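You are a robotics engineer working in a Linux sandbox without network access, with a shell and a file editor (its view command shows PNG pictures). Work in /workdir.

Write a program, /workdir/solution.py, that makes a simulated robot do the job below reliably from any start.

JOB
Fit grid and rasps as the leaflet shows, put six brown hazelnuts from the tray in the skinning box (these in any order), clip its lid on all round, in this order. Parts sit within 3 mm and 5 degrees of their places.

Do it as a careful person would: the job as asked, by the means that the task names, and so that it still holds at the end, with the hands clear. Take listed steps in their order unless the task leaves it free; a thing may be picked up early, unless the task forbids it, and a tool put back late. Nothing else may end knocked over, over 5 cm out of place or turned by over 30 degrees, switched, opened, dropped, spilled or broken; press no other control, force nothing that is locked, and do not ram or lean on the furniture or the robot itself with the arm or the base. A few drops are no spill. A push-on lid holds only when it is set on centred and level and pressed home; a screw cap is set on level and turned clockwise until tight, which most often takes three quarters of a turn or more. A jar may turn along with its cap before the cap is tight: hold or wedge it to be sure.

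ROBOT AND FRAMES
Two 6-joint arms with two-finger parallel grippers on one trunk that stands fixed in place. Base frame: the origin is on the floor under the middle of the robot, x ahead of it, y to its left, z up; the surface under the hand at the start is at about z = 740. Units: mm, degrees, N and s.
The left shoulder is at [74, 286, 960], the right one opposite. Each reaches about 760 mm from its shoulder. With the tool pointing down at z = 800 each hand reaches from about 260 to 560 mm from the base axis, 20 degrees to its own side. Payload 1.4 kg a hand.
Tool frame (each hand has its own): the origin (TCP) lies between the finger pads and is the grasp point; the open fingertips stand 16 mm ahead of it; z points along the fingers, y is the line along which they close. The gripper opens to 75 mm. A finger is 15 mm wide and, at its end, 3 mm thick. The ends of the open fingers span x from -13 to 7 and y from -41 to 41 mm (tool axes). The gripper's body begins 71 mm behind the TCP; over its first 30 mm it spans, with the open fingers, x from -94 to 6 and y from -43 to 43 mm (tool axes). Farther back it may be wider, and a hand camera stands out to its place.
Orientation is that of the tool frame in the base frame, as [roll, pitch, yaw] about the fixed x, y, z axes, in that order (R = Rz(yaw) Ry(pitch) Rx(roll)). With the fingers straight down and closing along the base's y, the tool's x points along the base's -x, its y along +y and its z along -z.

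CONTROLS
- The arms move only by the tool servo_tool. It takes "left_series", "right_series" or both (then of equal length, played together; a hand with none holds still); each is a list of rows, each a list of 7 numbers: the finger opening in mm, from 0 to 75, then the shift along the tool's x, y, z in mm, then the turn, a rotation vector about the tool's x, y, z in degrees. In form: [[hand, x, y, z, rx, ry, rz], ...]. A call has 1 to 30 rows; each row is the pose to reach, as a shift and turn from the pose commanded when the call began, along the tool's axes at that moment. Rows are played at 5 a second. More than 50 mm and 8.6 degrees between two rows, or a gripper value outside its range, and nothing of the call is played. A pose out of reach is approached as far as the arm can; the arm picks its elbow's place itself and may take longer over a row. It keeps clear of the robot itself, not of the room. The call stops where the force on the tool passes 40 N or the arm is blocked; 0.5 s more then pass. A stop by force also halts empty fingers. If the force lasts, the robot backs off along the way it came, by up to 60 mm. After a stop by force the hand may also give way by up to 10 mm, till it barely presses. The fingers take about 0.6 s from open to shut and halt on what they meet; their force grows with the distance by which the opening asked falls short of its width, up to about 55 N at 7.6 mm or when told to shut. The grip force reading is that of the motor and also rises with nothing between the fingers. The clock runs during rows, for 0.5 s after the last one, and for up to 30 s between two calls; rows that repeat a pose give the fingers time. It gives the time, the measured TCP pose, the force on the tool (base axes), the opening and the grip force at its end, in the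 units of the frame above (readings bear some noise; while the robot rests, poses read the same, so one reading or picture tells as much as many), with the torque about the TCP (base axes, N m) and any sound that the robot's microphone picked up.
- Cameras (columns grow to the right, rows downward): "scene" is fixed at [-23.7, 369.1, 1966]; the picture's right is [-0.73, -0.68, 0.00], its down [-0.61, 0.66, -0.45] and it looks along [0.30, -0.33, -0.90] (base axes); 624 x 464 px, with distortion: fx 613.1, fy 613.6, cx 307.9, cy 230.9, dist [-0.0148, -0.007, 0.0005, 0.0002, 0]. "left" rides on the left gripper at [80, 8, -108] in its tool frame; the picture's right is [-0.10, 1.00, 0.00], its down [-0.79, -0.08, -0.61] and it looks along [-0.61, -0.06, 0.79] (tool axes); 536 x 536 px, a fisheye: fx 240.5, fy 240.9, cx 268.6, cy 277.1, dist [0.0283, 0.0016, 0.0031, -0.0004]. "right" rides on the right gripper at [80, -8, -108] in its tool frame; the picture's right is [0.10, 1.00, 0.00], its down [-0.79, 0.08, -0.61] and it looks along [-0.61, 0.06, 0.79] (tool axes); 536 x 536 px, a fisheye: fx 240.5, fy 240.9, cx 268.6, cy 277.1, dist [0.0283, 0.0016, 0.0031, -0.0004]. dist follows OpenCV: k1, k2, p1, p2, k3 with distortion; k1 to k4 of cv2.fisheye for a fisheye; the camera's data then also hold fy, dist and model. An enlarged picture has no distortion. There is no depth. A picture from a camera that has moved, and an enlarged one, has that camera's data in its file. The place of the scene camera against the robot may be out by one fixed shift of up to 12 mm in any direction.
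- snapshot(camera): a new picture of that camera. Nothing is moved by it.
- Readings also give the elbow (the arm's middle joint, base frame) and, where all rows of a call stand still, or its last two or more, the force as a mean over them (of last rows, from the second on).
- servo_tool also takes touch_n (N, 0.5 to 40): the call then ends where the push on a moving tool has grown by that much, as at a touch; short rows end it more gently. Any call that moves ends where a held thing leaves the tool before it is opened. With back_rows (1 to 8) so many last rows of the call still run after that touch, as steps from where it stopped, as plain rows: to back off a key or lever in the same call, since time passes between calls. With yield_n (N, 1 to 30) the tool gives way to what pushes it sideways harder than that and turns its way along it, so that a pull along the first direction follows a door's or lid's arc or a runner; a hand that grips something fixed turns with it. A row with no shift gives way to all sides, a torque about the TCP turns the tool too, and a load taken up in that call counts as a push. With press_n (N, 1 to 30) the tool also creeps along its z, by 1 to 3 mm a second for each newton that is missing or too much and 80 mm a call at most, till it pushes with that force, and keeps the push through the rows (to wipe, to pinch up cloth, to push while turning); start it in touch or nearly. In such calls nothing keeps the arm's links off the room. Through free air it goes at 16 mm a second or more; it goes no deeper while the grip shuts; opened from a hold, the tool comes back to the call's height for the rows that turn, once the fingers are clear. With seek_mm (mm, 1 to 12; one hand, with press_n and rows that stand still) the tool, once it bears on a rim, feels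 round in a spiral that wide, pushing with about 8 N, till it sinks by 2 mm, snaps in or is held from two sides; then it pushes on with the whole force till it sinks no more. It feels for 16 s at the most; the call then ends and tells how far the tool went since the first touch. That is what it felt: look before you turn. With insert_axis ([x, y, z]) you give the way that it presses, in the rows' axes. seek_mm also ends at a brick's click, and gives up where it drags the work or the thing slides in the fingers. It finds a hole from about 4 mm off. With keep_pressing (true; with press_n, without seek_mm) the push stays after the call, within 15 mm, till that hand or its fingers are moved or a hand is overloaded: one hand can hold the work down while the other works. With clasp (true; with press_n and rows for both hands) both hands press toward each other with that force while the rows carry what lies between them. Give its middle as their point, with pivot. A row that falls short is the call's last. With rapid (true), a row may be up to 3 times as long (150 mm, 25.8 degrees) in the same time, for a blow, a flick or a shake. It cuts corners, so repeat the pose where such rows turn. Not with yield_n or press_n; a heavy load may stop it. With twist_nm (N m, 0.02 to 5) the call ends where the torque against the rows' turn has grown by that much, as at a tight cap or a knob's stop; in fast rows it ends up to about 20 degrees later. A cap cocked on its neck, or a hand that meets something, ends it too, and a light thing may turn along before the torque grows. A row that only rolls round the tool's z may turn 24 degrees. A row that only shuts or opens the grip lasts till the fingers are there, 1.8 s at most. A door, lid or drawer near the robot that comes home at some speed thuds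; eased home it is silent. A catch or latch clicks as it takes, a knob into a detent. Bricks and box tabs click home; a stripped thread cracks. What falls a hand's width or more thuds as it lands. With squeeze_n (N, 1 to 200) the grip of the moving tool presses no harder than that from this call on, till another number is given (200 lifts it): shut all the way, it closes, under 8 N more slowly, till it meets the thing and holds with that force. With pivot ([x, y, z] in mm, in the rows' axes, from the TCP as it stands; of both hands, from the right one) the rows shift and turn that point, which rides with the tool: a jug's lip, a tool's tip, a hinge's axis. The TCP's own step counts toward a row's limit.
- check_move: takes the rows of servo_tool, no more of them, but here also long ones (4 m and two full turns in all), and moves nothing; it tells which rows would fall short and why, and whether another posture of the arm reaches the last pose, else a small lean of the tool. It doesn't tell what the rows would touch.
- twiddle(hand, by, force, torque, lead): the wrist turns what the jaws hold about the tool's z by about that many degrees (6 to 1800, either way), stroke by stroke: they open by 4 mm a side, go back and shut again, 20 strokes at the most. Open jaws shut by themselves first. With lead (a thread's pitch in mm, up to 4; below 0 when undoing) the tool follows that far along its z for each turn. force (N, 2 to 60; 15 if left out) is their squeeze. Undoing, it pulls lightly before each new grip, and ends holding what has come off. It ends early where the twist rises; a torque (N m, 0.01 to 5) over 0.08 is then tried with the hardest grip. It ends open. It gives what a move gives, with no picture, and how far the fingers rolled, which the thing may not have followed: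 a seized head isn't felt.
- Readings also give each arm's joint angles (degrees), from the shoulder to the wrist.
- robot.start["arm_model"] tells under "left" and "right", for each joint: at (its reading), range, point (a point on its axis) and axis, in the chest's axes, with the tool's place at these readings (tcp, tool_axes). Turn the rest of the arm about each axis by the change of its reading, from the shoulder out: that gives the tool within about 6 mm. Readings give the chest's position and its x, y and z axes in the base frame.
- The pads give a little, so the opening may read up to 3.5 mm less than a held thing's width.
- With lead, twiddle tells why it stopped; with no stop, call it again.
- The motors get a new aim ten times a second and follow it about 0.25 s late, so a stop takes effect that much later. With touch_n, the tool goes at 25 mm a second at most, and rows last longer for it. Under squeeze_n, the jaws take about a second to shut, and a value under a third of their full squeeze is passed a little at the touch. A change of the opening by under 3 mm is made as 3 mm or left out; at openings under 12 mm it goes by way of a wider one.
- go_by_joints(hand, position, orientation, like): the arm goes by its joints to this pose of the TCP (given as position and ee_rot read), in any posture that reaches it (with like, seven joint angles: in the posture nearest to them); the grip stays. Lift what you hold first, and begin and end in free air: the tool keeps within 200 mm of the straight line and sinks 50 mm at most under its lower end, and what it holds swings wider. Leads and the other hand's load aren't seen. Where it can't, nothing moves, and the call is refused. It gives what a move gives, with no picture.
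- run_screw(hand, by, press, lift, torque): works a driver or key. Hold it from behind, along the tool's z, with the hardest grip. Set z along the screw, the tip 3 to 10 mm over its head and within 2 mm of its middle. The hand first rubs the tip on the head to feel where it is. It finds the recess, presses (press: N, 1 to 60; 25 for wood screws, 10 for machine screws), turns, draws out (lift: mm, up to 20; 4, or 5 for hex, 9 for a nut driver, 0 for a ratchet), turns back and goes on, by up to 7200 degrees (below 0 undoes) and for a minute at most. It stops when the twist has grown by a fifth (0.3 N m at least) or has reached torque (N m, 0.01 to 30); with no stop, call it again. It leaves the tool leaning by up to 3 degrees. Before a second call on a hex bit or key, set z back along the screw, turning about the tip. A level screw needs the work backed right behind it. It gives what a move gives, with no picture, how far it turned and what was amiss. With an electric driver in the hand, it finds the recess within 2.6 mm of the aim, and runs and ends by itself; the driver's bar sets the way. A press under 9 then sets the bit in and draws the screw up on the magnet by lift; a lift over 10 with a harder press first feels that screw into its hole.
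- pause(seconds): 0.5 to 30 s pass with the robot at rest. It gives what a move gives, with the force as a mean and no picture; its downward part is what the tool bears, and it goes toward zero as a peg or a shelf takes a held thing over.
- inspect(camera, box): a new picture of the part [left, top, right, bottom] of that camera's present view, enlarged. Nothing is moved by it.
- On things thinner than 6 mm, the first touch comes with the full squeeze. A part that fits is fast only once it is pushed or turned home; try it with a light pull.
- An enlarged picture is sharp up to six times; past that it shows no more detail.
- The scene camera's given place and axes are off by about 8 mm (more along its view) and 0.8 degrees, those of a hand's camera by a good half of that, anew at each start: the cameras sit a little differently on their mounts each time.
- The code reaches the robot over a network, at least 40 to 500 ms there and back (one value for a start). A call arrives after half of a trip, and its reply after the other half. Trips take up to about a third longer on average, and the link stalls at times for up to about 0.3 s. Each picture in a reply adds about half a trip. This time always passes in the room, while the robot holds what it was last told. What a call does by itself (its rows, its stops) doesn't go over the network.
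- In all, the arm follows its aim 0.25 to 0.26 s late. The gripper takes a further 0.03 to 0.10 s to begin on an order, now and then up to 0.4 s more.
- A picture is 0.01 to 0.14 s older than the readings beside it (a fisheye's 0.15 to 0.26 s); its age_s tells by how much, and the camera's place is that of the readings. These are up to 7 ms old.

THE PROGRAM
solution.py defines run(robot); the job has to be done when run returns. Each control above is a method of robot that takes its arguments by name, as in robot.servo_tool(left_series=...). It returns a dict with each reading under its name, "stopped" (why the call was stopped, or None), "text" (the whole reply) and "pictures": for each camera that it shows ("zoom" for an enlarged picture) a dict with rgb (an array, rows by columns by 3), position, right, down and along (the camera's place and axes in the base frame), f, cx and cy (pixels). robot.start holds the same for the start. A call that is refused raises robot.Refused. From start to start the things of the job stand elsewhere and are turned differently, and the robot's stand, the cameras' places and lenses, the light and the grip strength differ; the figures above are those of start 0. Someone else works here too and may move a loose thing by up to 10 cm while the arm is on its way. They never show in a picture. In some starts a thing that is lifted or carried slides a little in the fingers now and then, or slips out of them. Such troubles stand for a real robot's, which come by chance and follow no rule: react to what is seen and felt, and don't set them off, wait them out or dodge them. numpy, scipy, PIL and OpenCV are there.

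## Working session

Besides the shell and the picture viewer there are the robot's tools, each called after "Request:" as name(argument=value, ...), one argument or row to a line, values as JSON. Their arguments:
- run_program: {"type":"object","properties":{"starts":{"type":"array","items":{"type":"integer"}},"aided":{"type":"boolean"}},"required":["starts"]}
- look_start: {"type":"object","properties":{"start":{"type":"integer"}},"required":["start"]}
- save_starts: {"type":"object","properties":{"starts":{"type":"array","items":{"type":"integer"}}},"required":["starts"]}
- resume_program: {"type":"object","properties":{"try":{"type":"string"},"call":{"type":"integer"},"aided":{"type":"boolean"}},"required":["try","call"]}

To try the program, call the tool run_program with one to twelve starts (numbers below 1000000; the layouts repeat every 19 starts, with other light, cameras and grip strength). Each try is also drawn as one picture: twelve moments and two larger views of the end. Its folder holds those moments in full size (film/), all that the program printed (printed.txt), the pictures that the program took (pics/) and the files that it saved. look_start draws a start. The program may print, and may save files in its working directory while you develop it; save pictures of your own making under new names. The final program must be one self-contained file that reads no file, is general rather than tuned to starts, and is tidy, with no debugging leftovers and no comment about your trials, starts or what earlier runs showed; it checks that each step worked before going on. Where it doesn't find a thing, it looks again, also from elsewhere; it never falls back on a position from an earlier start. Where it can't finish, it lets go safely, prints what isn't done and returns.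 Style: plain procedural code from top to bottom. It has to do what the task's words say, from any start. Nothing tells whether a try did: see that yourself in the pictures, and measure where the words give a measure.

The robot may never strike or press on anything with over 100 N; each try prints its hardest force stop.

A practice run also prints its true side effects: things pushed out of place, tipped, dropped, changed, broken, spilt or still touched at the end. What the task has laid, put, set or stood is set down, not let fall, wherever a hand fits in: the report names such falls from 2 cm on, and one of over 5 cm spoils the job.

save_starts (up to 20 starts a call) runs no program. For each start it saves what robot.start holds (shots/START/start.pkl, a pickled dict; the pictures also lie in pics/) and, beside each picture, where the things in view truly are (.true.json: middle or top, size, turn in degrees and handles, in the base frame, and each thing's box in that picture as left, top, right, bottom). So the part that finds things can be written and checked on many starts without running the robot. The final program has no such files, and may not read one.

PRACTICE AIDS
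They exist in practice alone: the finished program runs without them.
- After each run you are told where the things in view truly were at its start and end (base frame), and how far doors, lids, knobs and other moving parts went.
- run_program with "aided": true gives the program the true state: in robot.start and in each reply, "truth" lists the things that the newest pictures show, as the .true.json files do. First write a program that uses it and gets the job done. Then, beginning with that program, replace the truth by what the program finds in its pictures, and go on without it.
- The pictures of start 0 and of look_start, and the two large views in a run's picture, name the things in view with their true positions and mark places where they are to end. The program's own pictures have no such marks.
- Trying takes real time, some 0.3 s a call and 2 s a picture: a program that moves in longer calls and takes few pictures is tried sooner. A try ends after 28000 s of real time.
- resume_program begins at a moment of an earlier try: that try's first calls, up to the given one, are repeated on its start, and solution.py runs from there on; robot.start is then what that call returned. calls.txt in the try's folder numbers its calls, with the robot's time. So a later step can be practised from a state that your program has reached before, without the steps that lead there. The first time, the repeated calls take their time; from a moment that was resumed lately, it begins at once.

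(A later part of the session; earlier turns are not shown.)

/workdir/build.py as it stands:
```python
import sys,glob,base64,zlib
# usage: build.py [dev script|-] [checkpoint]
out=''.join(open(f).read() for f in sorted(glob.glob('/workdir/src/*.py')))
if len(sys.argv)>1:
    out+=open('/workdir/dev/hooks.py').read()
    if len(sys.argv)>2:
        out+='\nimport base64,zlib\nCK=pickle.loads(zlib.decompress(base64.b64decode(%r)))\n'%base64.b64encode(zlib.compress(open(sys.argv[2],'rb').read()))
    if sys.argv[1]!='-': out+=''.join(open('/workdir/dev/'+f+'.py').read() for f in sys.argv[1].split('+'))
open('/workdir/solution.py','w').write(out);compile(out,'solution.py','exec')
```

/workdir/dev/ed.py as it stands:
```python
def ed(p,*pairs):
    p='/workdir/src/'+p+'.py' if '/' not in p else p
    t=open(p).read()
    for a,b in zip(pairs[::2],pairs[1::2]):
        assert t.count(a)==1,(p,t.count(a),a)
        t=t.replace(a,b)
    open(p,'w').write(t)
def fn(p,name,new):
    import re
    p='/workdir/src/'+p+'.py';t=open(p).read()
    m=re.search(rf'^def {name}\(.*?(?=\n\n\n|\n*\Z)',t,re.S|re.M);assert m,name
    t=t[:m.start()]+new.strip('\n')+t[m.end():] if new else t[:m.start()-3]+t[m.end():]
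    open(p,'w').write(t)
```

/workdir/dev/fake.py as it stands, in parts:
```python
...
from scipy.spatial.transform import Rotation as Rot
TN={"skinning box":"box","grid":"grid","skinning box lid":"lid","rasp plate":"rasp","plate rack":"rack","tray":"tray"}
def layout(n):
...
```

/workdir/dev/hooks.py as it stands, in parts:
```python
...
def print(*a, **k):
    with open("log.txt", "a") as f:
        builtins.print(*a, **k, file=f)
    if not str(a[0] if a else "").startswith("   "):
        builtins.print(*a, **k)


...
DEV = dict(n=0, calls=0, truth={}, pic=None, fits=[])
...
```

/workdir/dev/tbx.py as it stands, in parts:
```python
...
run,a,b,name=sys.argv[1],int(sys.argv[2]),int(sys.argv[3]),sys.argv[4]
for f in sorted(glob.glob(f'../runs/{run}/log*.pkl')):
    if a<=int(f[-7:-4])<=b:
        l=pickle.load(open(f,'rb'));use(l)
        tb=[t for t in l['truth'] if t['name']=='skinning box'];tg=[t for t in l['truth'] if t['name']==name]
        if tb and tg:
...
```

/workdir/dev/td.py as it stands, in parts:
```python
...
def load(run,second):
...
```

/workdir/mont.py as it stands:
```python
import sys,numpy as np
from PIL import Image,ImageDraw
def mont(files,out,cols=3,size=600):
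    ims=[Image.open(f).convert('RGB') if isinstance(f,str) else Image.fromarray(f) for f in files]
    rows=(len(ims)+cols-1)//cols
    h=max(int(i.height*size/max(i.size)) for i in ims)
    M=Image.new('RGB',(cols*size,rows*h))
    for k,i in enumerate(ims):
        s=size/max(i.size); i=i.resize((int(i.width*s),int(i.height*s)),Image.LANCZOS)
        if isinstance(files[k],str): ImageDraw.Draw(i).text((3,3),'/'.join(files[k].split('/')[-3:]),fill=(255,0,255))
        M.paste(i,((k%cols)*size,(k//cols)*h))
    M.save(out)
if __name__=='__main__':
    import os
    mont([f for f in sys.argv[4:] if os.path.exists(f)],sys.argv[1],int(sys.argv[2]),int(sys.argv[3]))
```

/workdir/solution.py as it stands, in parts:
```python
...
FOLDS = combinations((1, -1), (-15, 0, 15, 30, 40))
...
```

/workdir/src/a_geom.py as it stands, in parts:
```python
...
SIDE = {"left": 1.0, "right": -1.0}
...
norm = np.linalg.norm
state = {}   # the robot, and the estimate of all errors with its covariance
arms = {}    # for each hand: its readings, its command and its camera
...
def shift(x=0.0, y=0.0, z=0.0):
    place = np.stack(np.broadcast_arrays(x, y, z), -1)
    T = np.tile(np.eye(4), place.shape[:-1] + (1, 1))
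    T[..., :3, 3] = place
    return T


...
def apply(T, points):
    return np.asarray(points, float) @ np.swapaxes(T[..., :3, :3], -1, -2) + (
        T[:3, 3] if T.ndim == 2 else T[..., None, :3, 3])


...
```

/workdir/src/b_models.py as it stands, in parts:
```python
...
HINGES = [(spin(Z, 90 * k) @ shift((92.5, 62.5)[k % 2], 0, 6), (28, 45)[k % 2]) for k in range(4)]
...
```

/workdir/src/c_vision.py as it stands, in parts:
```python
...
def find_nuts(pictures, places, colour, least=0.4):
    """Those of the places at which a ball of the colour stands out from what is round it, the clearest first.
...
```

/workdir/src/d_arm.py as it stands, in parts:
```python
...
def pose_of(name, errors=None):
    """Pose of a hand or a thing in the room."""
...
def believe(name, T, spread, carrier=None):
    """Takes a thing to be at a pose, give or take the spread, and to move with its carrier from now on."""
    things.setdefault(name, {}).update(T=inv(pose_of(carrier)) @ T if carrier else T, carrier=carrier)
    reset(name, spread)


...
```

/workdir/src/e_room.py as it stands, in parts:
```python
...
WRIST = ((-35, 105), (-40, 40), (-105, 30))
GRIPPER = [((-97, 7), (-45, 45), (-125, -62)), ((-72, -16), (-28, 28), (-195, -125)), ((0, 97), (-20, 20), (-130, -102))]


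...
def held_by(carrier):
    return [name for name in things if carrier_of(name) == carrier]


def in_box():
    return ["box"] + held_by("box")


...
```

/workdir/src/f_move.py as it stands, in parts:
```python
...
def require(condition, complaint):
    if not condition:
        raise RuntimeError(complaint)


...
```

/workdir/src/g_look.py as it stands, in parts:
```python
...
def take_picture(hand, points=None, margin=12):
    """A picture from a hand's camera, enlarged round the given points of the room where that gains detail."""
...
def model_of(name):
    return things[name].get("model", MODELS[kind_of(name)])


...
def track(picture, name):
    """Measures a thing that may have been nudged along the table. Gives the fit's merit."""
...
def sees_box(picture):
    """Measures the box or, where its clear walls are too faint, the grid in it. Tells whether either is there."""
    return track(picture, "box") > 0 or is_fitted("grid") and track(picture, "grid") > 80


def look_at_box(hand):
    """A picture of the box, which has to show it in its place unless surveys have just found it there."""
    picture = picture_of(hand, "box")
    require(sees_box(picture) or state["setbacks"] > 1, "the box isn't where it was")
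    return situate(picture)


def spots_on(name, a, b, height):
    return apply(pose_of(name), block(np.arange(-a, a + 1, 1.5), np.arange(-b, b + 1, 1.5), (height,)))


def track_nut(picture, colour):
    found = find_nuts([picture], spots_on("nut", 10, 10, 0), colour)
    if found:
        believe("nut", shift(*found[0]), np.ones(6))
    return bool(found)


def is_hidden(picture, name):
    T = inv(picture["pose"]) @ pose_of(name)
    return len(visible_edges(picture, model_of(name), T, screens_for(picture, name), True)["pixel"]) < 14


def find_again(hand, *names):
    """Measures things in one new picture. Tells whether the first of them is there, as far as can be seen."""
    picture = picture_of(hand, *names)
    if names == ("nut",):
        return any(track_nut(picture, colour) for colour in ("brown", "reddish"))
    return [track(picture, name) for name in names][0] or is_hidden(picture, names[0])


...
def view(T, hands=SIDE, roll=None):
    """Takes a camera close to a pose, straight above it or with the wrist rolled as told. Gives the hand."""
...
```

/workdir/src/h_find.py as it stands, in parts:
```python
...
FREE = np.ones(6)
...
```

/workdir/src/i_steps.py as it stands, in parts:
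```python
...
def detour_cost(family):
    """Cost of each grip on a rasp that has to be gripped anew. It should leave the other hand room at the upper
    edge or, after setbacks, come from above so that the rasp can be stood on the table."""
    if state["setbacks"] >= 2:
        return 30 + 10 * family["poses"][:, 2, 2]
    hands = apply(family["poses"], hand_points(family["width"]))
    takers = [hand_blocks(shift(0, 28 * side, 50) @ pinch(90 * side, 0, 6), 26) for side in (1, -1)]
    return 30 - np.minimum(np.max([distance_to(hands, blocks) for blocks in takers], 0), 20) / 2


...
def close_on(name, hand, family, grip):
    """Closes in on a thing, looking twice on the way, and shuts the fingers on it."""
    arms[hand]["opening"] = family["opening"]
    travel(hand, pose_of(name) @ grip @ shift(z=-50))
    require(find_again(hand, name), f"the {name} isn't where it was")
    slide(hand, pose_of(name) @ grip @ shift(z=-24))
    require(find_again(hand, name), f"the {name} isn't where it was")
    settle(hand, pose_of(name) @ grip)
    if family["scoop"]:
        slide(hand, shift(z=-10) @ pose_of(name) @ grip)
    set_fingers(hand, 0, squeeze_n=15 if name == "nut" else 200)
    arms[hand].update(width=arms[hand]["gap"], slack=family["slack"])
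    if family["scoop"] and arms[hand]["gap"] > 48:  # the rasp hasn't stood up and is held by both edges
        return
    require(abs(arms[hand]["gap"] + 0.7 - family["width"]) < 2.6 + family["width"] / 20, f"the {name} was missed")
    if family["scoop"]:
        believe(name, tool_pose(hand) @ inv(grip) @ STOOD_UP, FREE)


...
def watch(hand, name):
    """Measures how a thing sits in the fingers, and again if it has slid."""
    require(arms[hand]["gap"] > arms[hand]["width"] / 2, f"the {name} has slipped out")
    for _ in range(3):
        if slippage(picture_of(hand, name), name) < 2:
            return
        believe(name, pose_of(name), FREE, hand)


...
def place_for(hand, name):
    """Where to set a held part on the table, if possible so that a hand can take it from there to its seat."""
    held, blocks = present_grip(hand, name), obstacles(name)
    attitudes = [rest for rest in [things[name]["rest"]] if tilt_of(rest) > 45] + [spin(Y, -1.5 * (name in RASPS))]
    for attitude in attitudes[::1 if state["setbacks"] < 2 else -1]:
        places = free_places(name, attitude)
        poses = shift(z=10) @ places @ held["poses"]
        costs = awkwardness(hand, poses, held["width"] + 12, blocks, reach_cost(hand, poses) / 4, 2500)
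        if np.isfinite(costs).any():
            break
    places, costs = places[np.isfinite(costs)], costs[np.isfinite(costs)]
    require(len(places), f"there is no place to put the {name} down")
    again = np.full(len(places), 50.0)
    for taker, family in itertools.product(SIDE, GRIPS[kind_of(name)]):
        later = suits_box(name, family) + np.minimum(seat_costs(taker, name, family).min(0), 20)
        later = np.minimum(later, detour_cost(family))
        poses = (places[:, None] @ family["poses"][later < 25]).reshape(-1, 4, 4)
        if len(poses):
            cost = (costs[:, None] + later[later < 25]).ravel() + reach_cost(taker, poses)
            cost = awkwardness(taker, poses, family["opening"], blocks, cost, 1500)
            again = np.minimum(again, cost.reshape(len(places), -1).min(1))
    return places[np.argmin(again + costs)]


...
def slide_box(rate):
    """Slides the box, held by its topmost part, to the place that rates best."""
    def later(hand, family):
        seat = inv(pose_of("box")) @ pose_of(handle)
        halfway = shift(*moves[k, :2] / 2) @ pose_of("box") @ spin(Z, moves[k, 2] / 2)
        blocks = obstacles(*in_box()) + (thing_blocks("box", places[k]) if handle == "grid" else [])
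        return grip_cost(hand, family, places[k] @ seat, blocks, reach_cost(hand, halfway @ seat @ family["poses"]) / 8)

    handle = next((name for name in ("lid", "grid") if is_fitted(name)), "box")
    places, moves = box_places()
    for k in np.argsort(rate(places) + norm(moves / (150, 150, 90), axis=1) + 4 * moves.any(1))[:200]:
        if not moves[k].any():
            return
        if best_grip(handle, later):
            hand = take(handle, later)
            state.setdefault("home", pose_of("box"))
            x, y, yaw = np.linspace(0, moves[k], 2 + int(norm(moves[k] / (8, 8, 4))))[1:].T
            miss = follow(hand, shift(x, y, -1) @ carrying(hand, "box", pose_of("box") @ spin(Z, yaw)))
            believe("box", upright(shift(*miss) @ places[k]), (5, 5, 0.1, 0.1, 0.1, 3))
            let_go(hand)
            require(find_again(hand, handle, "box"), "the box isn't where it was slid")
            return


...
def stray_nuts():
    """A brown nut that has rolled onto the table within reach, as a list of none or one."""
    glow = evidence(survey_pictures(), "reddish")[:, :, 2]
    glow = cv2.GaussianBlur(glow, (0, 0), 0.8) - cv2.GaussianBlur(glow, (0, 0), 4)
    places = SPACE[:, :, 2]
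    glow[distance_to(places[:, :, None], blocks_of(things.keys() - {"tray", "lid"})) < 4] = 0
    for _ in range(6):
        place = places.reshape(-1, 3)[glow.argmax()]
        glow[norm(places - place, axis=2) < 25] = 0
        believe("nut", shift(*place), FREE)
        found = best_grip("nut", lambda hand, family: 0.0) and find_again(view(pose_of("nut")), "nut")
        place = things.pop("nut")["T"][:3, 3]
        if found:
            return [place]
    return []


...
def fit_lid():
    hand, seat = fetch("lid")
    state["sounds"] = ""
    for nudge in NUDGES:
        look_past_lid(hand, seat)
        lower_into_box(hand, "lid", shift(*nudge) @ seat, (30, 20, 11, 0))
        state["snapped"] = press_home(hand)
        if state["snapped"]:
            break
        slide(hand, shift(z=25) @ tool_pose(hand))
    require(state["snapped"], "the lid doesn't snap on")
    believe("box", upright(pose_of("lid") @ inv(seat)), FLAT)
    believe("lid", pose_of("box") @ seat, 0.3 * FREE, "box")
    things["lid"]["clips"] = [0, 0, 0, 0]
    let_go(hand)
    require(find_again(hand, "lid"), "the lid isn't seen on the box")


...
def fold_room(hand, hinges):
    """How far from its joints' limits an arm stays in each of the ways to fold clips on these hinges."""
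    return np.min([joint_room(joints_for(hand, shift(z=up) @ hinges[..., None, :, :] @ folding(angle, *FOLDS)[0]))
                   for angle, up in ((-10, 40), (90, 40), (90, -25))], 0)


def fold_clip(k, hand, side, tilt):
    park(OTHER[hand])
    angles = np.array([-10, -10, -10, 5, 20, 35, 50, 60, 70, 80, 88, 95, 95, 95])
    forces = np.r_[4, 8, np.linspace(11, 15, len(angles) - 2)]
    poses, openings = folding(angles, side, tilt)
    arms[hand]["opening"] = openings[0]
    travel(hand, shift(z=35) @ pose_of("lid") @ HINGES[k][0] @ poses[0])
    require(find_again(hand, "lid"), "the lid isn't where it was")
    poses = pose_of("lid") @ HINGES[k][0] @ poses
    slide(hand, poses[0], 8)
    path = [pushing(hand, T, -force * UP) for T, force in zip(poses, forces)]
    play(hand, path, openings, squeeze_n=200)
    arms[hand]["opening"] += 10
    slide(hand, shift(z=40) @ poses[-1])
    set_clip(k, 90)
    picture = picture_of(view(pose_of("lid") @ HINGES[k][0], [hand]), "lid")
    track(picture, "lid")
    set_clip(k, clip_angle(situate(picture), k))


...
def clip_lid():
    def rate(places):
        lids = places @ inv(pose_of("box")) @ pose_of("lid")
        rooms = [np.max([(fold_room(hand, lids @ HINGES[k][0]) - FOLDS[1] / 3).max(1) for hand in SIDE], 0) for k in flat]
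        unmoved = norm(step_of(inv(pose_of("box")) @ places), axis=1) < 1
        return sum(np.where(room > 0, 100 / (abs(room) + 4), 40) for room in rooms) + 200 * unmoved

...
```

```bash
cd /workdir/dev; cat > tmv.py <<'E'
from util import *
import os
for run in sys.argv[1:]:
    last={};out=[]
    for f in sorted(glob.glob(f'../runs/{run}/log*.pkl')):
        try:l=pickle.load(open(f,'rb'))
        except Exception:continue
        for t in l['truth'] or []:
            n=t['name']
            if n in('skinning box','tray','plate rack','grid','skinning box lid'):
                me={'skinning box':'box','skinning box lid':'lid'}.get(n,n)
                own=l['things'].get(me,{}).get('carrier') or (me=='box' and 'home' in l['state']) or l['state'].get('snapped')
                if n in last and not own and np.linalg.norm(np.subtract(t['centre'],last[n][1]))>12:out.append(f"{me} {last[n][0]}-{l['calls']} {np.linalg.norm(np.subtract(t['centre'],last[n][1])):.0f}")
                last[n]=(l['calls'],t['centre'])
    if out:print(run,out)
E
python3 tmv.py $(cd ../runs; ls -d 01[3-9]_* 02[0-8]_*)
```

```text
013_start0 ['grid 49-52 80']
014_start16 ['box 85-92 88']
015_start1 ['box 79-86 91']
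015_start5 ['box 18-20 96']
015_start7 ['box 78-86 61']
015_start9 ['box 79-87 148', 'box 135-138 40', 'box 138-140 20', 'box 140-146 21']
016_start1 ['box 114-122 73']
016_start8 ['box 276-285 19']
018_start12 ['grid 105-119 410']
018_start14 ['lid 395-409 223']
022_start30 ['box 25-27 30']
027_start41 ['tray 231-245 116']
028_start54 ['box 68-70 57']
```

```bash
cd /workdir/dev; python3 - <<'E'
from ed import *
fn('g_look','find_again','''
def look_at(hand, name):
    """Measures a thing in a new picture, which has to show it where it is expected unless it is hidden."""
    if name in in_box() and "lid" not in in_box():
        look_at_box(hand)
    if name != "box":
        picture = picture_of(hand, name)
        found = track_nut(picture) if name == "nut" else track(picture, name) or is_hidden(picture, name)
        require(found, f"the {name} isn't where it was")
''')
fn('g_look','track_nut','''
def track_nut(picture):
    spots = spots_on("nut", 10, 10, 0)
    found = find_nuts([picture], spots, "brown") or find_nuts([picture], spots, "reddish")
    if found:
        believe("nut", shift(*found[0]), FREE)
    return bool(found)
''')
fn('g_look','picture_of','''
def picture_of(hand, name):
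    return take_picture(hand, apply(pose_of(name), model_of(name)["corners"]))
''')
t=open('../src/i_steps.py').read()
t=t.replace('''require(find_again(hand, name), f"the {name} isn't where it was")''','look_at(hand, name)')
open('../src/i_steps.py','w').write(t)
ed('i_steps','''require(find_again(hand, handle, "box"), "the box isn't where it was slid")''','look_at(hand, handle)',
'''find_again(view(pose_of("nut")), "nut")''','''track_nut(picture_of(view(pose_of("nut")), "nut"))''',
'''require(find_again(hand, "lid"), "the lid isn't seen on the box")''','look_at(hand, "lid")',
'''require(find_again(hand, "lid"), "the lid isn't where it was")''','look_at(hand, "lid")')
E
grep -n find_again ../src/*.py; head -30 x5.py x6.py | cut -c1-140
```

```text
==> x5.py <==


def seen(h):
    state["robot"].snapshot(camera=h)
    return [(t["name"][:3], np.array(t["centre"]), t["yaw"], t["tilt"]) for t in DEV["last"] if "nut" in t["name"] or t["name"] == "tray"]


def run(robot):
    begin(robot)
    for hand in SIDE:
        find_camera(hand)
    survey(); calibrate()
    out = {}
    for rnd in range(4):
        brown, burnt = nuts_waiting()
        for k in range(len(brown)):
            sq = (1, 3)[(k + rnd) % 2]
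            believe("nut", shift(*brown[k]), FREE)
            state["nuts"] = (brown + burnt)[:k] + (brown + burnt)[k + 1:]
            c = best_grip("nut", lambda h, f: 2.0 * (h == "left"))
            if not c or c[0] == "left": continue
            h, family, grip = c
            arms[h]["opening"] = 28
            travel(h, pose_of("nut") @ grip @ shift(z=-35))
            if not find_again(h, "nut"): continue
            a = seen(h)
            T = pose_of("nut") @ grip @ shift(y=2)
            settle(h, T)
            t0 = DEV["t"]
            set_fingers(h, 0, squeeze_n=sq)

==> x6.py <==


def seen(h):
    state["robot"].snapshot(camera=h)
    return [(t["name"][:3], np.array(t["centre"]), t["yaw"], t["tilt"]) for t in DEV["last"] if "nut" in t["name"] or t["name"] == "tray"]


def run(robot):
    import resource
    begin(robot)
    for hand in SIDE:
        find_camera(hand)
    survey(); calibrate()
    print("rss", resource.getrusage(0).ru_maxrss // 1000)
    out = []
    h = "right"
    sp = []
    for sq in (1, 3, 8):
        set_fingers(h, 75, squeeze_n=200)
        r = state["robot"].servo_tool(right_series=[[0, 0, 0, -2, 0, 0, 0]], squeeze_n=sq)
        sp.append(r["right_finger_gap"])
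        state["robot"].servo_tool(right_series=[[30, 0, 0, 2, 0, 0, 0]])
    print("   speed", sp)
    for rnd in range(6):
        try:
            brown, burnt = nuts_waiting()
            for k in range(len(brown)):
                v = "ABCDEF"[(k + rnd) % 6]
                believe("nut", shift(*brown[k]), FREE)
                state["nuts"] = (brown + burnt)[:k] + (brown + burnt)[k + 1:]
```

```bash
cd /workdir/dev; python3 - <<'E'
from ed import *
ed('g_look','''require(sees_box(picture) or state["setbacks"] > 1,''','''require(sees_box(picture) or is_hidden(picture, "box") or state["setbacks"] > 1,''')
E
cat > drop.py <<'E'


_play4 = play


def play(h, path, *a, **k):
    if "faults" not in DEV:
        rng = DEV["rng"] = np.random.default_rng(int(abs(arms["left"]["q"]).sum() * 1000))
        DEV["faults"] = {n: rng.integers(0, 2) for n in rng.choice(["grid", "first rasp", "second rasp", "nut", "lid"], 2, replace=False)}
        print("   faults", DEV["faults"])
    for n in held_by(h):
        if n in DEV["faults"] and not a and not k and len(path) > 2:
            if DEV["faults"][n] == 0:
                del DEV["faults"][n]
                i = DEV["rng"].integers(len(path) // 2, len(path))
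                _play4(h, path[:i])
                print("   >> DROP", n, DEV["calls"], pose_of(n)[:3, 3].round())
                _play4(h, [path[i - 1]] * 3, arms[h]["gap"] + 8)
                return _play4(h, path[i:], 0)
            DEV["faults"][n] -= 1
    return _play4(h, path, *a, **k)
E
cd ..; timeout 500 python3 dev/fake.py 3 13 2>&1 | tail -8 | cut -c1-300
```

```text
    ~~~~~^^^
  File "/workdir/dev/fake.py", line 42, in setup
    s.begin(Fake(n));k=0
            ~~~~^^^
  File "/workdir/dev/fake.py", line 16, in __init__
    def __init__(r,n): r.start=pickle.load(open(f'../shots/{n}/start.pkl','rb'));r.now=dict(r.start);r.rows=0;r.calls=0;r.width=0
                                           ~~~~^^^^^^^^^^^^^^^^^^^^^^^^^^^^^^^^
FileNotFoundError: [Errno 2] No such file or directory: '../shots/3/start.pkl'
```

```bash
cd /workdir/dev; grep -n 'find_again\|s\.[a-z_]*=' fake.py | cut -c1-200; cat > lint.py <<'E'
import ast,sys,builtins,re
src=open('/workdir/solution.py').read();tree=ast.parse(src)
import symtable
top=symtable.symtable(src,'s','exec');defined={x.get_name() for x in top.get_symbols() if x.is_assigned() or x.is_imported() or x.is_namespace()}
used=set()
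def walk(t):
    for x in t.get_symbols():
        if x.is_referenced() and (x.is_global() or t is top):
            used.add(x.get_name())
            if x.get_name() not in defined and not hasattr(builtins,x.get_name()):print('undefined',x.get_name(),t.get_name())
        if t is not top and x.is_local() and not x.is_referenced() and x.get_name() not in ('_','.0') and t.get_name()!='lambda' and not any(x.get_name() in c.get_identifiers() for c in t.get_children()):print('unused local',x.get_name(),t.get_name())
        if t is not top and x.is_local() and x.get_name() in defined and len(x.get_name())>4:print('shadow',x.get_name(),t.get_name(),end='; ')
    for c in t.get_children():walk(c)
walk(top);print('unused',defined-used)
print('long',[i+1 for i,l in enumerate(src.splitlines()) if len(l)>120],len(src.splitlines()))
E
cd ..; python3 build.py; python3 dev/lint.py
```

```text
25:s.take_picture=lambda h,*a,**k:dict(hand=h);s.measure=lambda *a,**k:True
32:s.FRICTION=0*s.FRICTION;s.close_on=close_on;s.pushing=lambda h,T,f:s.joints_for(h,T);s.situate=lambda p:p;s.sticks_out=lambda *a:False
35:s.put_down=put_down
40:s.slide_box=slide_box
59:NUT=[];s.track_nut=lambda *a:True;s.nuts_inside=lambda *a:[]
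unused local function in_batches
unused local a ring
unused local b ring
unused local radius ring
unused local z ring
unused local n ring
unused local gap finger_sections
shadow outline visible_edges; unused local a walls
unused local b walls
unused local thickness walls
unused local height walls
unused local tool hand_blocks
unused local T thing_blocks
unused local carrier held_by
unused local camera take_picture
unused local camera solids_of
unused local margin solids_of
unused local spacing outline
unused local corners outline
unused local xs on_hinges
unused local ys on_hinges
unused local cells sightlines
unused local nuts_in find_tray
unused local hand reach_cost
unused local rivals free_seats
unused local hand seat_costs
unused local family seat_costs
unused local hands detour_cost
unused local force work_down
unused local family later
unused local hand fold_room
unused local hinges fold_room
unused local lids rate
unused local k rate
unused {'run'}
long [606, 1990] 2087
```

```bash
cd /workdir/dev; sed -i "/unused local/d" lint.py; python3 - <<'E'
from ed import *
ed('e_room','''GRIPPER = [((-97, 7), (-45, 45), (-125, -62)), ((-72, -16), (-28, 28), (-195, -125)), ((0, 97), (-20, 20), (-130, -102))]''','''GRIPPER = [((-97, 7), (-45, 45), (-125, -62)), ((-72, -16), (-28, 28), (-195, -125)),
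           ((0, 97), (-20, 20), (-130, -102))]''')
ed('i_steps','''        rooms = [np.max([(fold_room(hand, lids @ HINGES[k][0]) - FOLDS[1] / 3).max(1) for hand in SIDE], 0) for k in flat]''','''        rooms = [np.max([(fold_room(hand, lids @ HINGES[k][0]) - FOLDS[1] / 3).max(1) for hand in SIDE], 0)
                 for k in flat]''',
'if state["setbacks"] >= 2:\n        return 30 + 10','if state["setbacks"] == 3:\n        return 30 + 10','[::1 if state["setbacks"] < 2 else -1]','[::-1 if state["setbacks"] == 3 else 1]')
E
sed -i '25s/$/;s.is_hidden=lambda *a:False/' fake.py; timeout 500 python3 fake.py 3 13 2>&1 | tail -8 | cut -c1-400; cd ..; python3 build.py u; rm -rf runs/00[2-9]_* runs/01[0-7]_* runs/025_*
```

```text
3 gr:rw13t30 gr:rw13t30 -> 514 -33 113 fi:rw4t25 gr:rw13t30 -> 534 -73 128 se:rw4t46 nu:rw16t0 nu:rw16t10 gr:rw13t30 -> 514 -33 128 li:lw14t30 | 146
13 gr:lw13t20 fi:rw4t10 gr:rw13t20 -> 407 -30 -59 se:rw4t0 nu:rw16t0 nu:rw16t0 li:lw14t15 | 135
```

Request:
run_program(
  starts=[41,79,98,70,54,57,68],
  aided=true,
)

```text
start 41: the program ran to its end; ended at 1078 s after 494 calls; force stops 0; side effects: none; picture: runs/031_start41/film.png
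truly, at the start (base frame, mm): skinning box middle [578.0, -32.0, 775.0], turned -82.0 degrees; grid middle [415.0, 7.0, 764.0], turned 3.0 degrees; rasp plate middle [642.0, -200.0, 768.0], turned 2.0 degrees; rasp plate middle [622.0, -336.0, 749.0], turned 119.0 degrees; brown hazelnut middle [428.0, -211.0, 749.0], turned -44.0 degrees; skinning box inside top [578.0, -32.0, 755.0], turned -82.0 degrees; brown hazelnut middle [358.0, -178.0, 749.0], turned 92.0 degrees; brown hazelnut middle [385.0, -155.0, 749.0], turned -41.0 degrees; brown hazelnut middle [411.0, -131.0, 749.0], turned -152.0 degrees; brown hazelnut middle [355.0, -141.0, 749.0], turned -17.0 degrees; brown hazelnut middle [393.0, -194.0, 749.0], turned 129.0 degrees; skinning box lid middle [528.0, 198.0, 757.0], turned -119.0 degrees; burnt hazelnut middle [369.0, -219.0, 749.0], turned 76.0 degrees; tray middle [392.0, -173.0, 748.0], turned 103.0 degrees; burnt hazelnut middle [424.0, -169.0, 749.0], turned 11.0 degrees; skinning box front clip middle [464.0, 234.0, 746.0], turned to 0.0 degrees (shut 0.0, open 90.0)
truly, at the end (base frame, mm): skinning box middle [569.0, -26.0, 775.0], turned -85.0 degrees; grid middle [569.0, -26.0, 768.0], turned -84.0 degrees; rasp plate middle [574.0, -87.0, 772.0], turned -85.0 degrees; rasp plate middle [563.0, 33.0, 772.0], turned 95.0 degrees; brown hazelnut middle [576.0, -12.0, 762.0], turned 166.0 degrees; skinning box inside top [569.0, -26.0, 755.0], turned -85.0 degrees; brown hazelnut middle [604.0, -46.0, 762.0], turned 29.0 degrees; brown hazelnut middle [616.0, -80.0, 763.0], turned 71.0 degrees; brown hazelnut middle [616.0, -57.0, 763.0], turned -106.0 degrees; brown hazelnut middle [525.0, -33.0, 762.0], turned 111.0 degrees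; brown hazelnut middle [582.0, -84.0, 762.0], turned 114.0 degrees; skinning box lid middle [569.0, -26.0, 822.0], turned 95.0 degrees; burnt hazelnut middle [381.0, -220.0, 749.0], turned 95.0 degrees; tray middle [396.0, -173.0, 748.0], turned 103.0 degrees; burnt hazelnut middle [428.0, -169.0, 749.0], turned 10.0 degrees; plate rack middle [585.0, -245.0, 759.0], turned -90.0 degrees
truly, parts that move: skinning box front clip turns from 0 (shut) to 90 (open) degrees: 0 at the start, 0 to 90 on the way, 90 at the end; skinning box left clip turns from 0 (shut) to 90 (open) degrees: 0 at the start, 0 to 90 on the way, 90 at the end; skinning box right clip turns from 0 (shut) to 90 (open) degrees: 0 at the start, 0 to 90 on the way, 90 at the end; skinning box back clip turns from 0 (shut) to 90 (open) degrees: 0 at the start, 0 to 90 on the way, 90 at the end
Setback: the second rasp isn't where it was
Setback: the grid isn't where it was

start 79: the program ran to its end; ended at 1054 s after 520 calls; force stops 0; side effects: none; picture: runs/031_start79/film.png
truly, at the start (base frame, mm): skinning box middle [578.0, -32.0, 775.0], turned -82.0 degrees; grid middle [415.0, 7.0, 764.0], turned 3.0 degrees; rasp plate middle [642.0, -200.0, 768.0], turned 2.0 degrees; rasp plate middle [622.0, -336.0, 749.0], turned 119.0 degrees; brown hazelnut middle [428.0, -211.0, 749.0], turned -44.0 degrees; skinning box inside top [578.0, -32.0, 755.0], turned -82.0 degrees; brown hazelnut middle [358.0, -178.0, 749.0], turned 92.0 degrees; brown hazelnut middle [385.0, -155.0, 749.0], turned -41.0 degrees; brown hazelnut middle [411.0, -131.0, 749.0], turned -152.0 degrees; brown hazelnut middle [355.0, -141.0, 749.0], turned -17.0 degrees; brown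 hazelnut middle [393.0, -194.0, 749.0], turned 129.0 degrees; skinning box lid middle [528.0, 198.0, 757.0], turned -119.0 degrees; burnt hazelnut middle [369.0, -219.0, 749.0], turned 76.0 degrees; tray middle [392.0, -173.0, 748.0], turned 103.0 degrees; burnt hazelnut middle [424.0, -169.0, 749.0], turned 11.0 degrees; plate rack middle [585.0, -245.0, 759.0], turned -90.0 degrees
truly, at the end (base frame, mm): skinning box middle [572.0, -20.0, 775.0], turned -83.0 degrees; grid middle [572.0, -21.0, 768.0], turned -82.0 degrees; rasp plate middle [578.0, -80.0, 772.0], turned -83.0 degrees; rasp plate middle [564.0, 38.0, 772.0], turned 97.0 degrees; brown hazelnut middle [601.0, -18.0, 762.0], turned 19.0 degrees; skinning box inside top [572.0, -20.0, 755.0], turned -83.0 degrees; brown hazelnut middle [615.0, -8.0, 762.0], turned -81.0 degrees; brown hazelnut middle [558.0, -14.0, 762.0], turned 130.0 degrees; brown hazelnut middle [616.0, -23.0, 762.0], turned -133.0 degrees; brown hazelnut middle [589.0, -49.0, 762.0], turned 53.0 degrees; brown hazelnut middle [585.0, -2.0, 762.0], turned 154.0 degrees; skinning box lid middle [572.0, -20.0, 822.0], turned 97.0 degrees; burnt hazelnut middle [369.0, -219.0, 749.0], turned 76.0 degrees; tray middle [392.0, -173.0, 748.0], turned 103.0 degrees; burnt hazelnut middle [424.0, -169.0, 749.0], turned 11.0 degrees; plate rack middle [584.0, -244.0, 759.0], turned -90.0 degrees
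truly, parts that move: skinning box front clip turns from 0 (shut) to 90 (open) degrees: 0 at the start, 0 to 90 on the way, 90 at the end; skinning box left clip turns from 0 (shut) to 90 (open) degrees: 0 at the start, 0 to 90 on the way, 90 at the end; skinning box right clip turns from 0 (shut) to 90 (open) degrees: 0 at the start, 0 to 90 on the way, 90 at the end; skinning box back clip turns from 0 (shut) to 90 (open) degrees: 0 at the start, 0 to 90 on the way, 90 at the end
Setback: the grid isn't seen in the fingers
Setback: the second rasp isn't where it was

start 98: the program ran to its end; ended at 1116 s after 521 calls; force stops 0; side effects: none; picture: runs/031_start98/film.png
truly, at the start (base frame, mm): skinning box middle [578.0, -32.0, 775.0], turned -82.0 degrees; grid middle [415.0, 7.0, 764.0], turned 3.0 degrees; rasp plate middle [642.0, -200.0, 768.0], turned 2.0 degrees; rasp plate middle [622.0, -336.0, 749.0], turned 119.0 degrees; brown hazelnut middle [428.0, -211.0, 749.0], turned -44.0 degrees; skinning box inside top [578.0, -32.0, 755.0], turned -82.0 degrees; brown hazelnut middle [358.0, -178.0, 749.0], turned 92.0 degrees; brown hazelnut middle [385.0, -155.0, 749.0], turned -41.0 degrees; brown hazelnut middle [411.0, -131.0, 749.0], turned -152.0 degrees; brown hazelnut middle [355.0, -141.0, 749.0], turned -17.0 degrees; brown hazelnut middle [393.0, -194.0, 749.0], turned 129.0 degrees; skinning box lid middle [528.0, 198.0, 757.0], turned -119.0 degrees; burnt hazelnut middle [369.0, -219.0, 749.0], turned 76.0 degrees; tray middle [392.0, -173.0, 748.0], turned 103.0 degrees; burnt hazelnut middle [424.0, -169.0, 749.0], turned 11.0 degrees; skinning box right clip middle [479.0, 108.0, 746.0], turned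 to 0.0 degrees (shut 0.0, open 90.0)
truly, at the end (base frame, mm): skinning box middle [585.0, -29.0, 775.0], turned -83.0 degrees; grid middle [584.0, -28.0, 768.0], turned -83.0 degrees; rasp plate middle [578.0, 30.0, 772.0], turned 97.0 degrees; rasp plate middle [593.0, -89.0, 772.0], turned -83.0 degrees; brown hazelnut middle [581.0, -45.0, 762.0], turned 83.0 degrees; skinning box inside top [585.0, -29.0, 755.0], turned -83.0 degrees; brown hazelnut middle [607.0, -39.0, 762.0], turned 121.0 degrees; brown hazelnut middle [588.0, -2.0, 762.0], turned -63.0 degrees; skinning box lid middle [585.0, -29.0, 822.0], turned -83.0 degrees; burnt hazelnut middle [369.0, -219.0, 749.0], turned 76.0 degrees; tray middle [392.0, -173.0, 748.0], turned 103.0 degrees; burnt hazelnut middle [424.0, -169.0, 749.0], turned 11.0 degrees; plate rack middle [584.0, -244.0, 759.0], turned -90.0 degrees
truly, parts that move: skinning box right clip turns from 0 (shut) to 90 (open) degrees: 0 at the start, 0 to 90 on the way, 90 at the end; skinning box front clip turns from 0 (shut) to 90 (open) degrees: 0 at the start, 0 to 90 on the way, 90 at the end; skinning box left clip turns from 0 (shut) to 90 (open) degrees: 0 at the start, 0 to 90 on the way, 90 at the end; skinning box back clip turns from 0 (shut) to 90 (open) degrees: 0 at the start, 0 to 90 on the way, 90 at the end
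Setback: the first rasp was missed
Setback: the first rasp was missed
Setback: the first rasp was missed

start 70: the program ran to its end; ended at 763 s after 396 calls; force stops 0; side effects: none; picture: runs/031_start70/film.png
truly, at the start (base frame, mm): skinning box middle [447.0, 30.0, 775.0], turned -89.0 degrees; grid middle [297.0, 22.0, 764.0], turned 78.0 degrees; rasp plate middle [484.0, -167.0, 776.0], turned -100.0 degrees; rasp plate middle [473.0, -226.0, 776.0], turned -100.0 degrees; brown hazelnut middle [333.0, -191.0, 749.0], turned 40.0 degrees; skinning box inside top [447.0, 30.0, 755.0], turned -89.0 degrees; brown hazelnut middle [251.0, -200.0, 749.0], turned -68.0 degrees; brown hazelnut middle [273.0, -228.0, 749.0], turned 43.0 degrees; brown hazelnut middle [255.0, -257.0, 749.0], turned 67.0 degrees; brown hazelnut middle [312.0, -224.0, 749.0], turned -147.0 degrees; brown hazelnut middle [293.0, -257.0, 749.0], turned 176.0 degrees; skinning box lid middle [419.0, 275.0, 757.0], turned 53.0 degrees; burnt hazelnut middle [334.0, -251.0, 749.0], turned 160.0 degrees; tray middle [291.0, -223.0, 748.0], turned -173.0 degrees; burnt hazelnut middle [291.0, -191.0, 749.0], turned 95.0 degrees; skinning box left clip middle [358.0, 192.0, 746.0], turned to 0.0 degrees (shut 0.0, open 90.0)
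truly, at the end (base frame, mm): skinning box middle [444.0, 32.0, 775.0], turned -91.0 degrees; grid middle [444.0, 32.0, 768.0], turned 91.0 degrees; rasp plate middle [443.0, -29.0, 772.0], turned -91.0 degrees; rasp plate middle [444.0, 92.0, 772.0], turned 90.0 degrees; brown hazelnut middle [476.0, 87.0, 763.0], turned -133.0 degrees; skinning box inside top [444.0, 32.0, 755.0], turned -91.0 degrees; brown hazelnut middle [459.0, 32.0, 762.0], turned 87.0 degrees; brown hazelnut middle [420.0, -23.0, 762.0], turned -7.0 degrees; brown hazelnut middle [411.0, 37.0, 762.0], turned 7.0 degrees; brown hazelnut middle [429.0, 33.0, 762.0], turned 76.0 degrees; brown hazelnut middle [422.0, 50.0, 763.0], turned -37.0 degrees; skinning box lid middle [444.0, 32.0, 822.0], turned -90.0 degrees; burnt hazelnut middle [334.0, -251.0, 749.0], turned 160.0 degrees; tray middle [291.0, -223.0, 748.0], turned -173.0 degrees; burnt hazelnut middle [291.0, -191.0, 749.0], turned 95.0 degrees; plate rack middle [478.0, -199.0, 759.0], turned -100.0 degrees
truly, parts that move: skinning box left clip turns from 0 (shut) to 90 (open) degrees: 0 at the start, 0 to 90 on the way, 90 at the end; skinning box back clip turns from 0 (shut) to 90 (open) degrees: 0 at the start, 0 to 90 on the way, 90 at the end; skinning box front clip turns from 0 (shut) to 90 (open) degrees: 0 at the start, 0 to 90 on the way, 90 at the end; skinning box right clip turns from 0 (shut) to 90 (open) degrees: 0 at the start, 0 to 90 on the way, 90 at the end

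start 54: the program ran to its end; ended at 887 s after 386 calls; force stops 0; side effects: none; picture: runs/031_start54/film.png
truly, at the start (base frame, mm): skinning box middle [445.0, 82.0, 775.0], turned -92.0 degrees; grid middle [290.0, 73.0, 764.0], turned -109.0 degrees; rasp plate middle [465.0, -72.0, 776.0], turned -82.0 degrees; rasp plate middle [491.0, -236.0, 768.0], turned 113.0 degrees; brown hazelnut middle [273.0, -166.0, 749.0], turned 18.0 degrees; skinning box inside top [445.0, 82.0, 755.0], turned -92.0 degrees; brown hazelnut middle [330.0, -165.0, 749.0], turned 153.0 degrees; brown hazelnut middle [333.0, -128.0, 749.0], turned -98.0 degrees; brown hazelnut middle [302.0, -106.0, 749.0], turned -61.0 degrees; brown hazelnut middle [302.0, -146.0, 749.0], turned 129.0 degrees; brown hazelnut middle [270.0, -83.0, 749.0], turned 126.0 degrees; skinning box lid middle [437.0, 334.0, 757.0], turned 127.0 degrees; burnt hazelnut middle [266.0, -125.0, 749.0], turned -179.0 degrees; tray middle [299.0, -127.0, 748.0], turned -88.0 degrees; burnt hazelnut middle [329.0, -86.0, 749.0], turned -114.0 degrees; skinning box back clip middle [378.0, 289.0, 746.0], turned to 0.0 degrees (shut 0.0, open 90.0)
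truly, at the end (base frame, mm): skinning box middle [451.0, 79.0, 775.0], turned -94.0 degrees; grid middle [451.0, 79.0, 768.0], turned -93.0 degrees; rasp plate middle [456.0, 139.0, 772.0], turned 86.0 degrees; rasp plate middle [446.0, 19.0, 772.0], turned -95.0 degrees; brown hazelnut middle [452.0, 19.0, 762.0], turned -163.0 degrees; skinning box inside top [451.0, 79.0, 755.0], turned -94.0 degrees; brown hazelnut middle [455.0, 106.0, 762.0], turned 160.0 degrees; brown hazelnut middle [439.0, 32.0, 762.0], turned 90.0 degrees; brown hazelnut middle [431.0, 58.0, 762.0], turned -107.0 degrees; brown hazelnut middle [474.0, 49.0, 762.0], turned 78.0 degrees; skinning box lid middle [451.0, 79.0, 822.0], turned -94.0 degrees; skinning box left clip middle [458.0, 171.0, 800.0], turned to 90.0 degrees (shut 0.0, open 90.0); burnt hazelnut middle [266.0, -125.0, 749.0], turned -179.0 degrees; tray middle [299.0, -127.0, 748.0], turned -88.0 degrees; skinning box front clip middle [389.0, 84.0, 800.0], turned to 90.0 degrees (shut 0.0, open 90.0); tea towel middle [655.0, 429.0, 760.0], its own corners [[669.0, 283.0, 741.0], [717.0, 420.0, 741.0], [602.0, 541.0, 741.0], [605.0, 439.0, 764.0]], 21% lying open
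truly, parts that move: skinning box back clip turns from 0 (shut) to 90 (open) degrees: 0 at the start, 0 to 90 on the way, 90 at the end; skinning box left clip turns from 0 (shut) to 90 (open) degrees: 0 at the start, 0 to 90 on the way, 90 at the end; skinning box right clip turns from 0 (shut) to 90 (open) degrees: 0 at the start, 0 to 90 on the way, 90 at the end; skinning box front clip turns from 0 (shut) to 90 (open) degrees: 0 at the start, 0 to 90 on the way, 90 at the end

start 57: the program ran to its end; ended at 887 s after 431 calls; force stops 0; side effects: none; picture: runs/031_start57/film.png
truly, at the start (base frame, mm): skinning box middle [437.0, 41.0, 775.0], turned -90.0 degrees; grid middle [281.0, 40.0, 764.0], turned -85.0 degrees; rasp plate middle [491.0, -122.0, 776.0], turned -110.0 degrees; rasp plate middle [471.0, -179.0, 776.0], turned -110.0 degrees; brown hazelnut middle [352.0, -242.0, 749.0], turned 151.0 degrees; skinning box inside top [437.0, 41.0, 755.0], turned -90.0 degrees; brown hazelnut middle [295.0, -240.0, 749.0], turned 16.0 degrees; brown hazelnut middle [356.0, -205.0, 749.0], turned -100.0 degrees; brown hazelnut middle [325.0, -222.0, 749.0], turned 127.0 degrees; brown hazelnut middle [326.0, -182.0, 749.0], turned -63.0 degrees; brown hazelnut middle [295.0, -158.0, 749.0], turned 124.0 degrees; skinning box lid middle [464.0, 268.0, 757.0], turned -174.0 degrees; tray middle [322.0, -203.0, 748.0], turned -90.0 degrees; burnt hazelnut middle [290.0, -200.0, 749.0], turned 179.0 degrees; burnt hazelnut middle [354.0, -163.0, 749.0], turned -116.0 degrees; plate rack middle [481.0, -153.0, 759.0], turned -110.0 degrees
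truly, at the end (base frame, mm): skinning box middle [435.0, 39.0, 775.0], turned -91.0 degrees; grid middle [435.0, 38.0, 768.0], turned -90.0 degrees; rasp plate middle [433.0, -21.0, 772.0], turned -91.0 degrees; rasp plate middle [436.0, 98.0, 772.0], turned 89.0 degrees; brown hazelnut middle [434.0, 68.0, 762.0], turned -14.0 degrees; skinning box inside top [435.0, 39.0, 755.0], turned -91.0 degrees; brown hazelnut middle [430.0, 25.0, 762.0], turned 3.0 degrees; brown hazelnut middle [406.0, 43.0, 762.0], turned 115.0 degrees; brown hazelnut middle [432.0, 11.0, 762.0], turned 90.0 degrees; brown hazelnut middle [448.0, 8.0, 762.0], turned 134.0 degrees; skinning box lid middle [435.0, 39.0, 822.0], turned 90.0 degrees; burnt hazelnut middle [290.0, -200.0, 749.0], turned 179.0 degrees; tray middle [322.0, -203.0, 748.0], turned -90.0 degrees; burnt hazelnut middle [354.0, -163.0, 749.0], turned -116.0 degrees; skinning box right clip middle [436.0, 131.0, 800.0], turned to 90.0 degrees (shut 0.0, open 90.0); plate rack middle [480.0, -153.0, 759.0], turned -110.0 degrees
truly, parts that move: skinning box right clip turns from 0 (shut) to 90 (open) degrees: 0 at the start, 0 to 90 on the way, 90 at the end; skinning box back clip turns from 0 (shut) to 90 (open) degrees: 0 at the start, 0 to 90 on the way, 90 at the end; skinning box front clip turns from 0 (shut) to 90 (open) degrees: 0 at the start, 0 to 90 on the way, 90 at the end; skinning box left clip turns from 0 (shut) to 90 (open) degrees: 0 at the start, 0 to 90 on the way, 90 at the end
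Setback: the box isn't where it was
Setback: the grid isn't where it was

start 68: the program ran to its end; ended at 853 s after 442 calls; force stops 0; side effects: none; picture: runs/031_start68/film.png
truly, at the start (base frame, mm): skinning box middle [531.0, 156.0, 775.0], turned -69.0 degrees; grid middle [373.0, 157.0, 764.0], turned -92.0 degrees; rasp plate middle [592.0, -6.0, 756.0], turned -94.0 degrees; rasp plate middle [577.0, -135.0, 776.0], turned -94.0 degrees; brown hazelnut middle [419.0, -106.0, 749.0], turned 118.0 degrees; skinning box inside top [531.0, 156.0, 755.0], turned -69.0 degrees; brown hazelnut middle [387.0, -120.0, 749.0], turned 7.0 degrees; brown hazelnut middle [399.0, -39.0, 749.0], turned 115.0 degrees; brown hazelnut middle [426.0, -67.0, 749.0], turned -72.0 degrees; brown hazelnut middle [453.0, -95.0, 749.0], turned -109.0 degrees; brown hazelnut middle [443.0, -131.0, 749.0], turned 142.0 degrees; skinning box lid middle [551.0, 381.0, 757.0], turned -81.0 degrees; burnt hazelnut middle [388.0, -79.0, 749.0], turned 170.0 degrees; burnt hazelnut middle [457.0, -53.0, 749.0], turned -125.0 degrees; tray middle [419.0, -87.0, 748.0], turned -98.0 degrees; skinning box front clip middle [478.0, 369.0, 746.0], turned to 0.0 degrees (shut 0.0, open 90.0)
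truly, at the end (base frame, mm): skinning box middle [512.0, 150.0, 775.0], turned -80.0 degrees; grid middle [513.0, 150.0, 768.0], turned -82.0 degrees; rasp plate middle [523.0, 92.0, 772.0], turned -80.0 degrees; rasp plate middle [502.0, 209.0, 772.0], turned 100.0 degrees; brown hazelnut middle [513.0, 189.0, 762.0], turned -175.0 degrees; skinning box inside top [512.0, 150.0, 755.0], turned -80.0 degrees; brown hazelnut middle [498.0, 155.0, 762.0], turned 153.0 degrees; brown hazelnut middle [492.0, 177.0, 762.0], turned 78.0 degrees; brown hazelnut middle [509.0, 175.0, 762.0], turned 3.0 degrees; brown hazelnut middle [512.0, 116.0, 762.0], turned -103.0 degrees; skinning box lid middle [512.0, 150.0, 822.0], turned 100.0 degrees; skinning box right clip middle [497.0, 241.0, 800.0], turned to 90.0 degrees (shut 0.0, open 90.0); skinning box back clip middle [451.0, 140.0, 800.0], turned to 90.0 degrees (shut 0.0, open 90.0)
truly, parts that move: skinning box front clip turns from 0 (shut) to 90 (open) degrees: 0 at the start, 0 to 90 on the way, 90 at the end; skinning box right clip turns from 0 (shut) to 90 (open) degrees: 0 at the start, 0 to 90 on the way, 90 at the end; skinning box left clip turns from 0 (shut) to 90 (open) degrees: 0 at the start, 0 to 90 on the way, 90 at the end; skinning box back clip turns from 0 (shut) to 90 (open) degrees: 0 at the start, 0 to 90 on the way, 90 at the end
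```

```bash
cd /workdir && ls && wc -l src/* && ls runs | tail -5 && ls runs/031 && cat build.py && ls dev
```

```text
build.py
dev
mont.py
pics
runs
shots
show.py
solution.py
src
start0
v
   94 src/a_geom.py
  105 src/b_models.py
  219 src/c_vision.py
  167 src/d_arm.py
  134 src/e_room.py
  148 src/f_move.py
  162 src/g_look.py
  338 src/h_find.py
  643 src/i_steps.py
   79 src/j_run.py
 2089 total
031_start57
031_start68
031_start70
031_start79
031_start98ls: cannot access 'runs/031': No such file or directory
```

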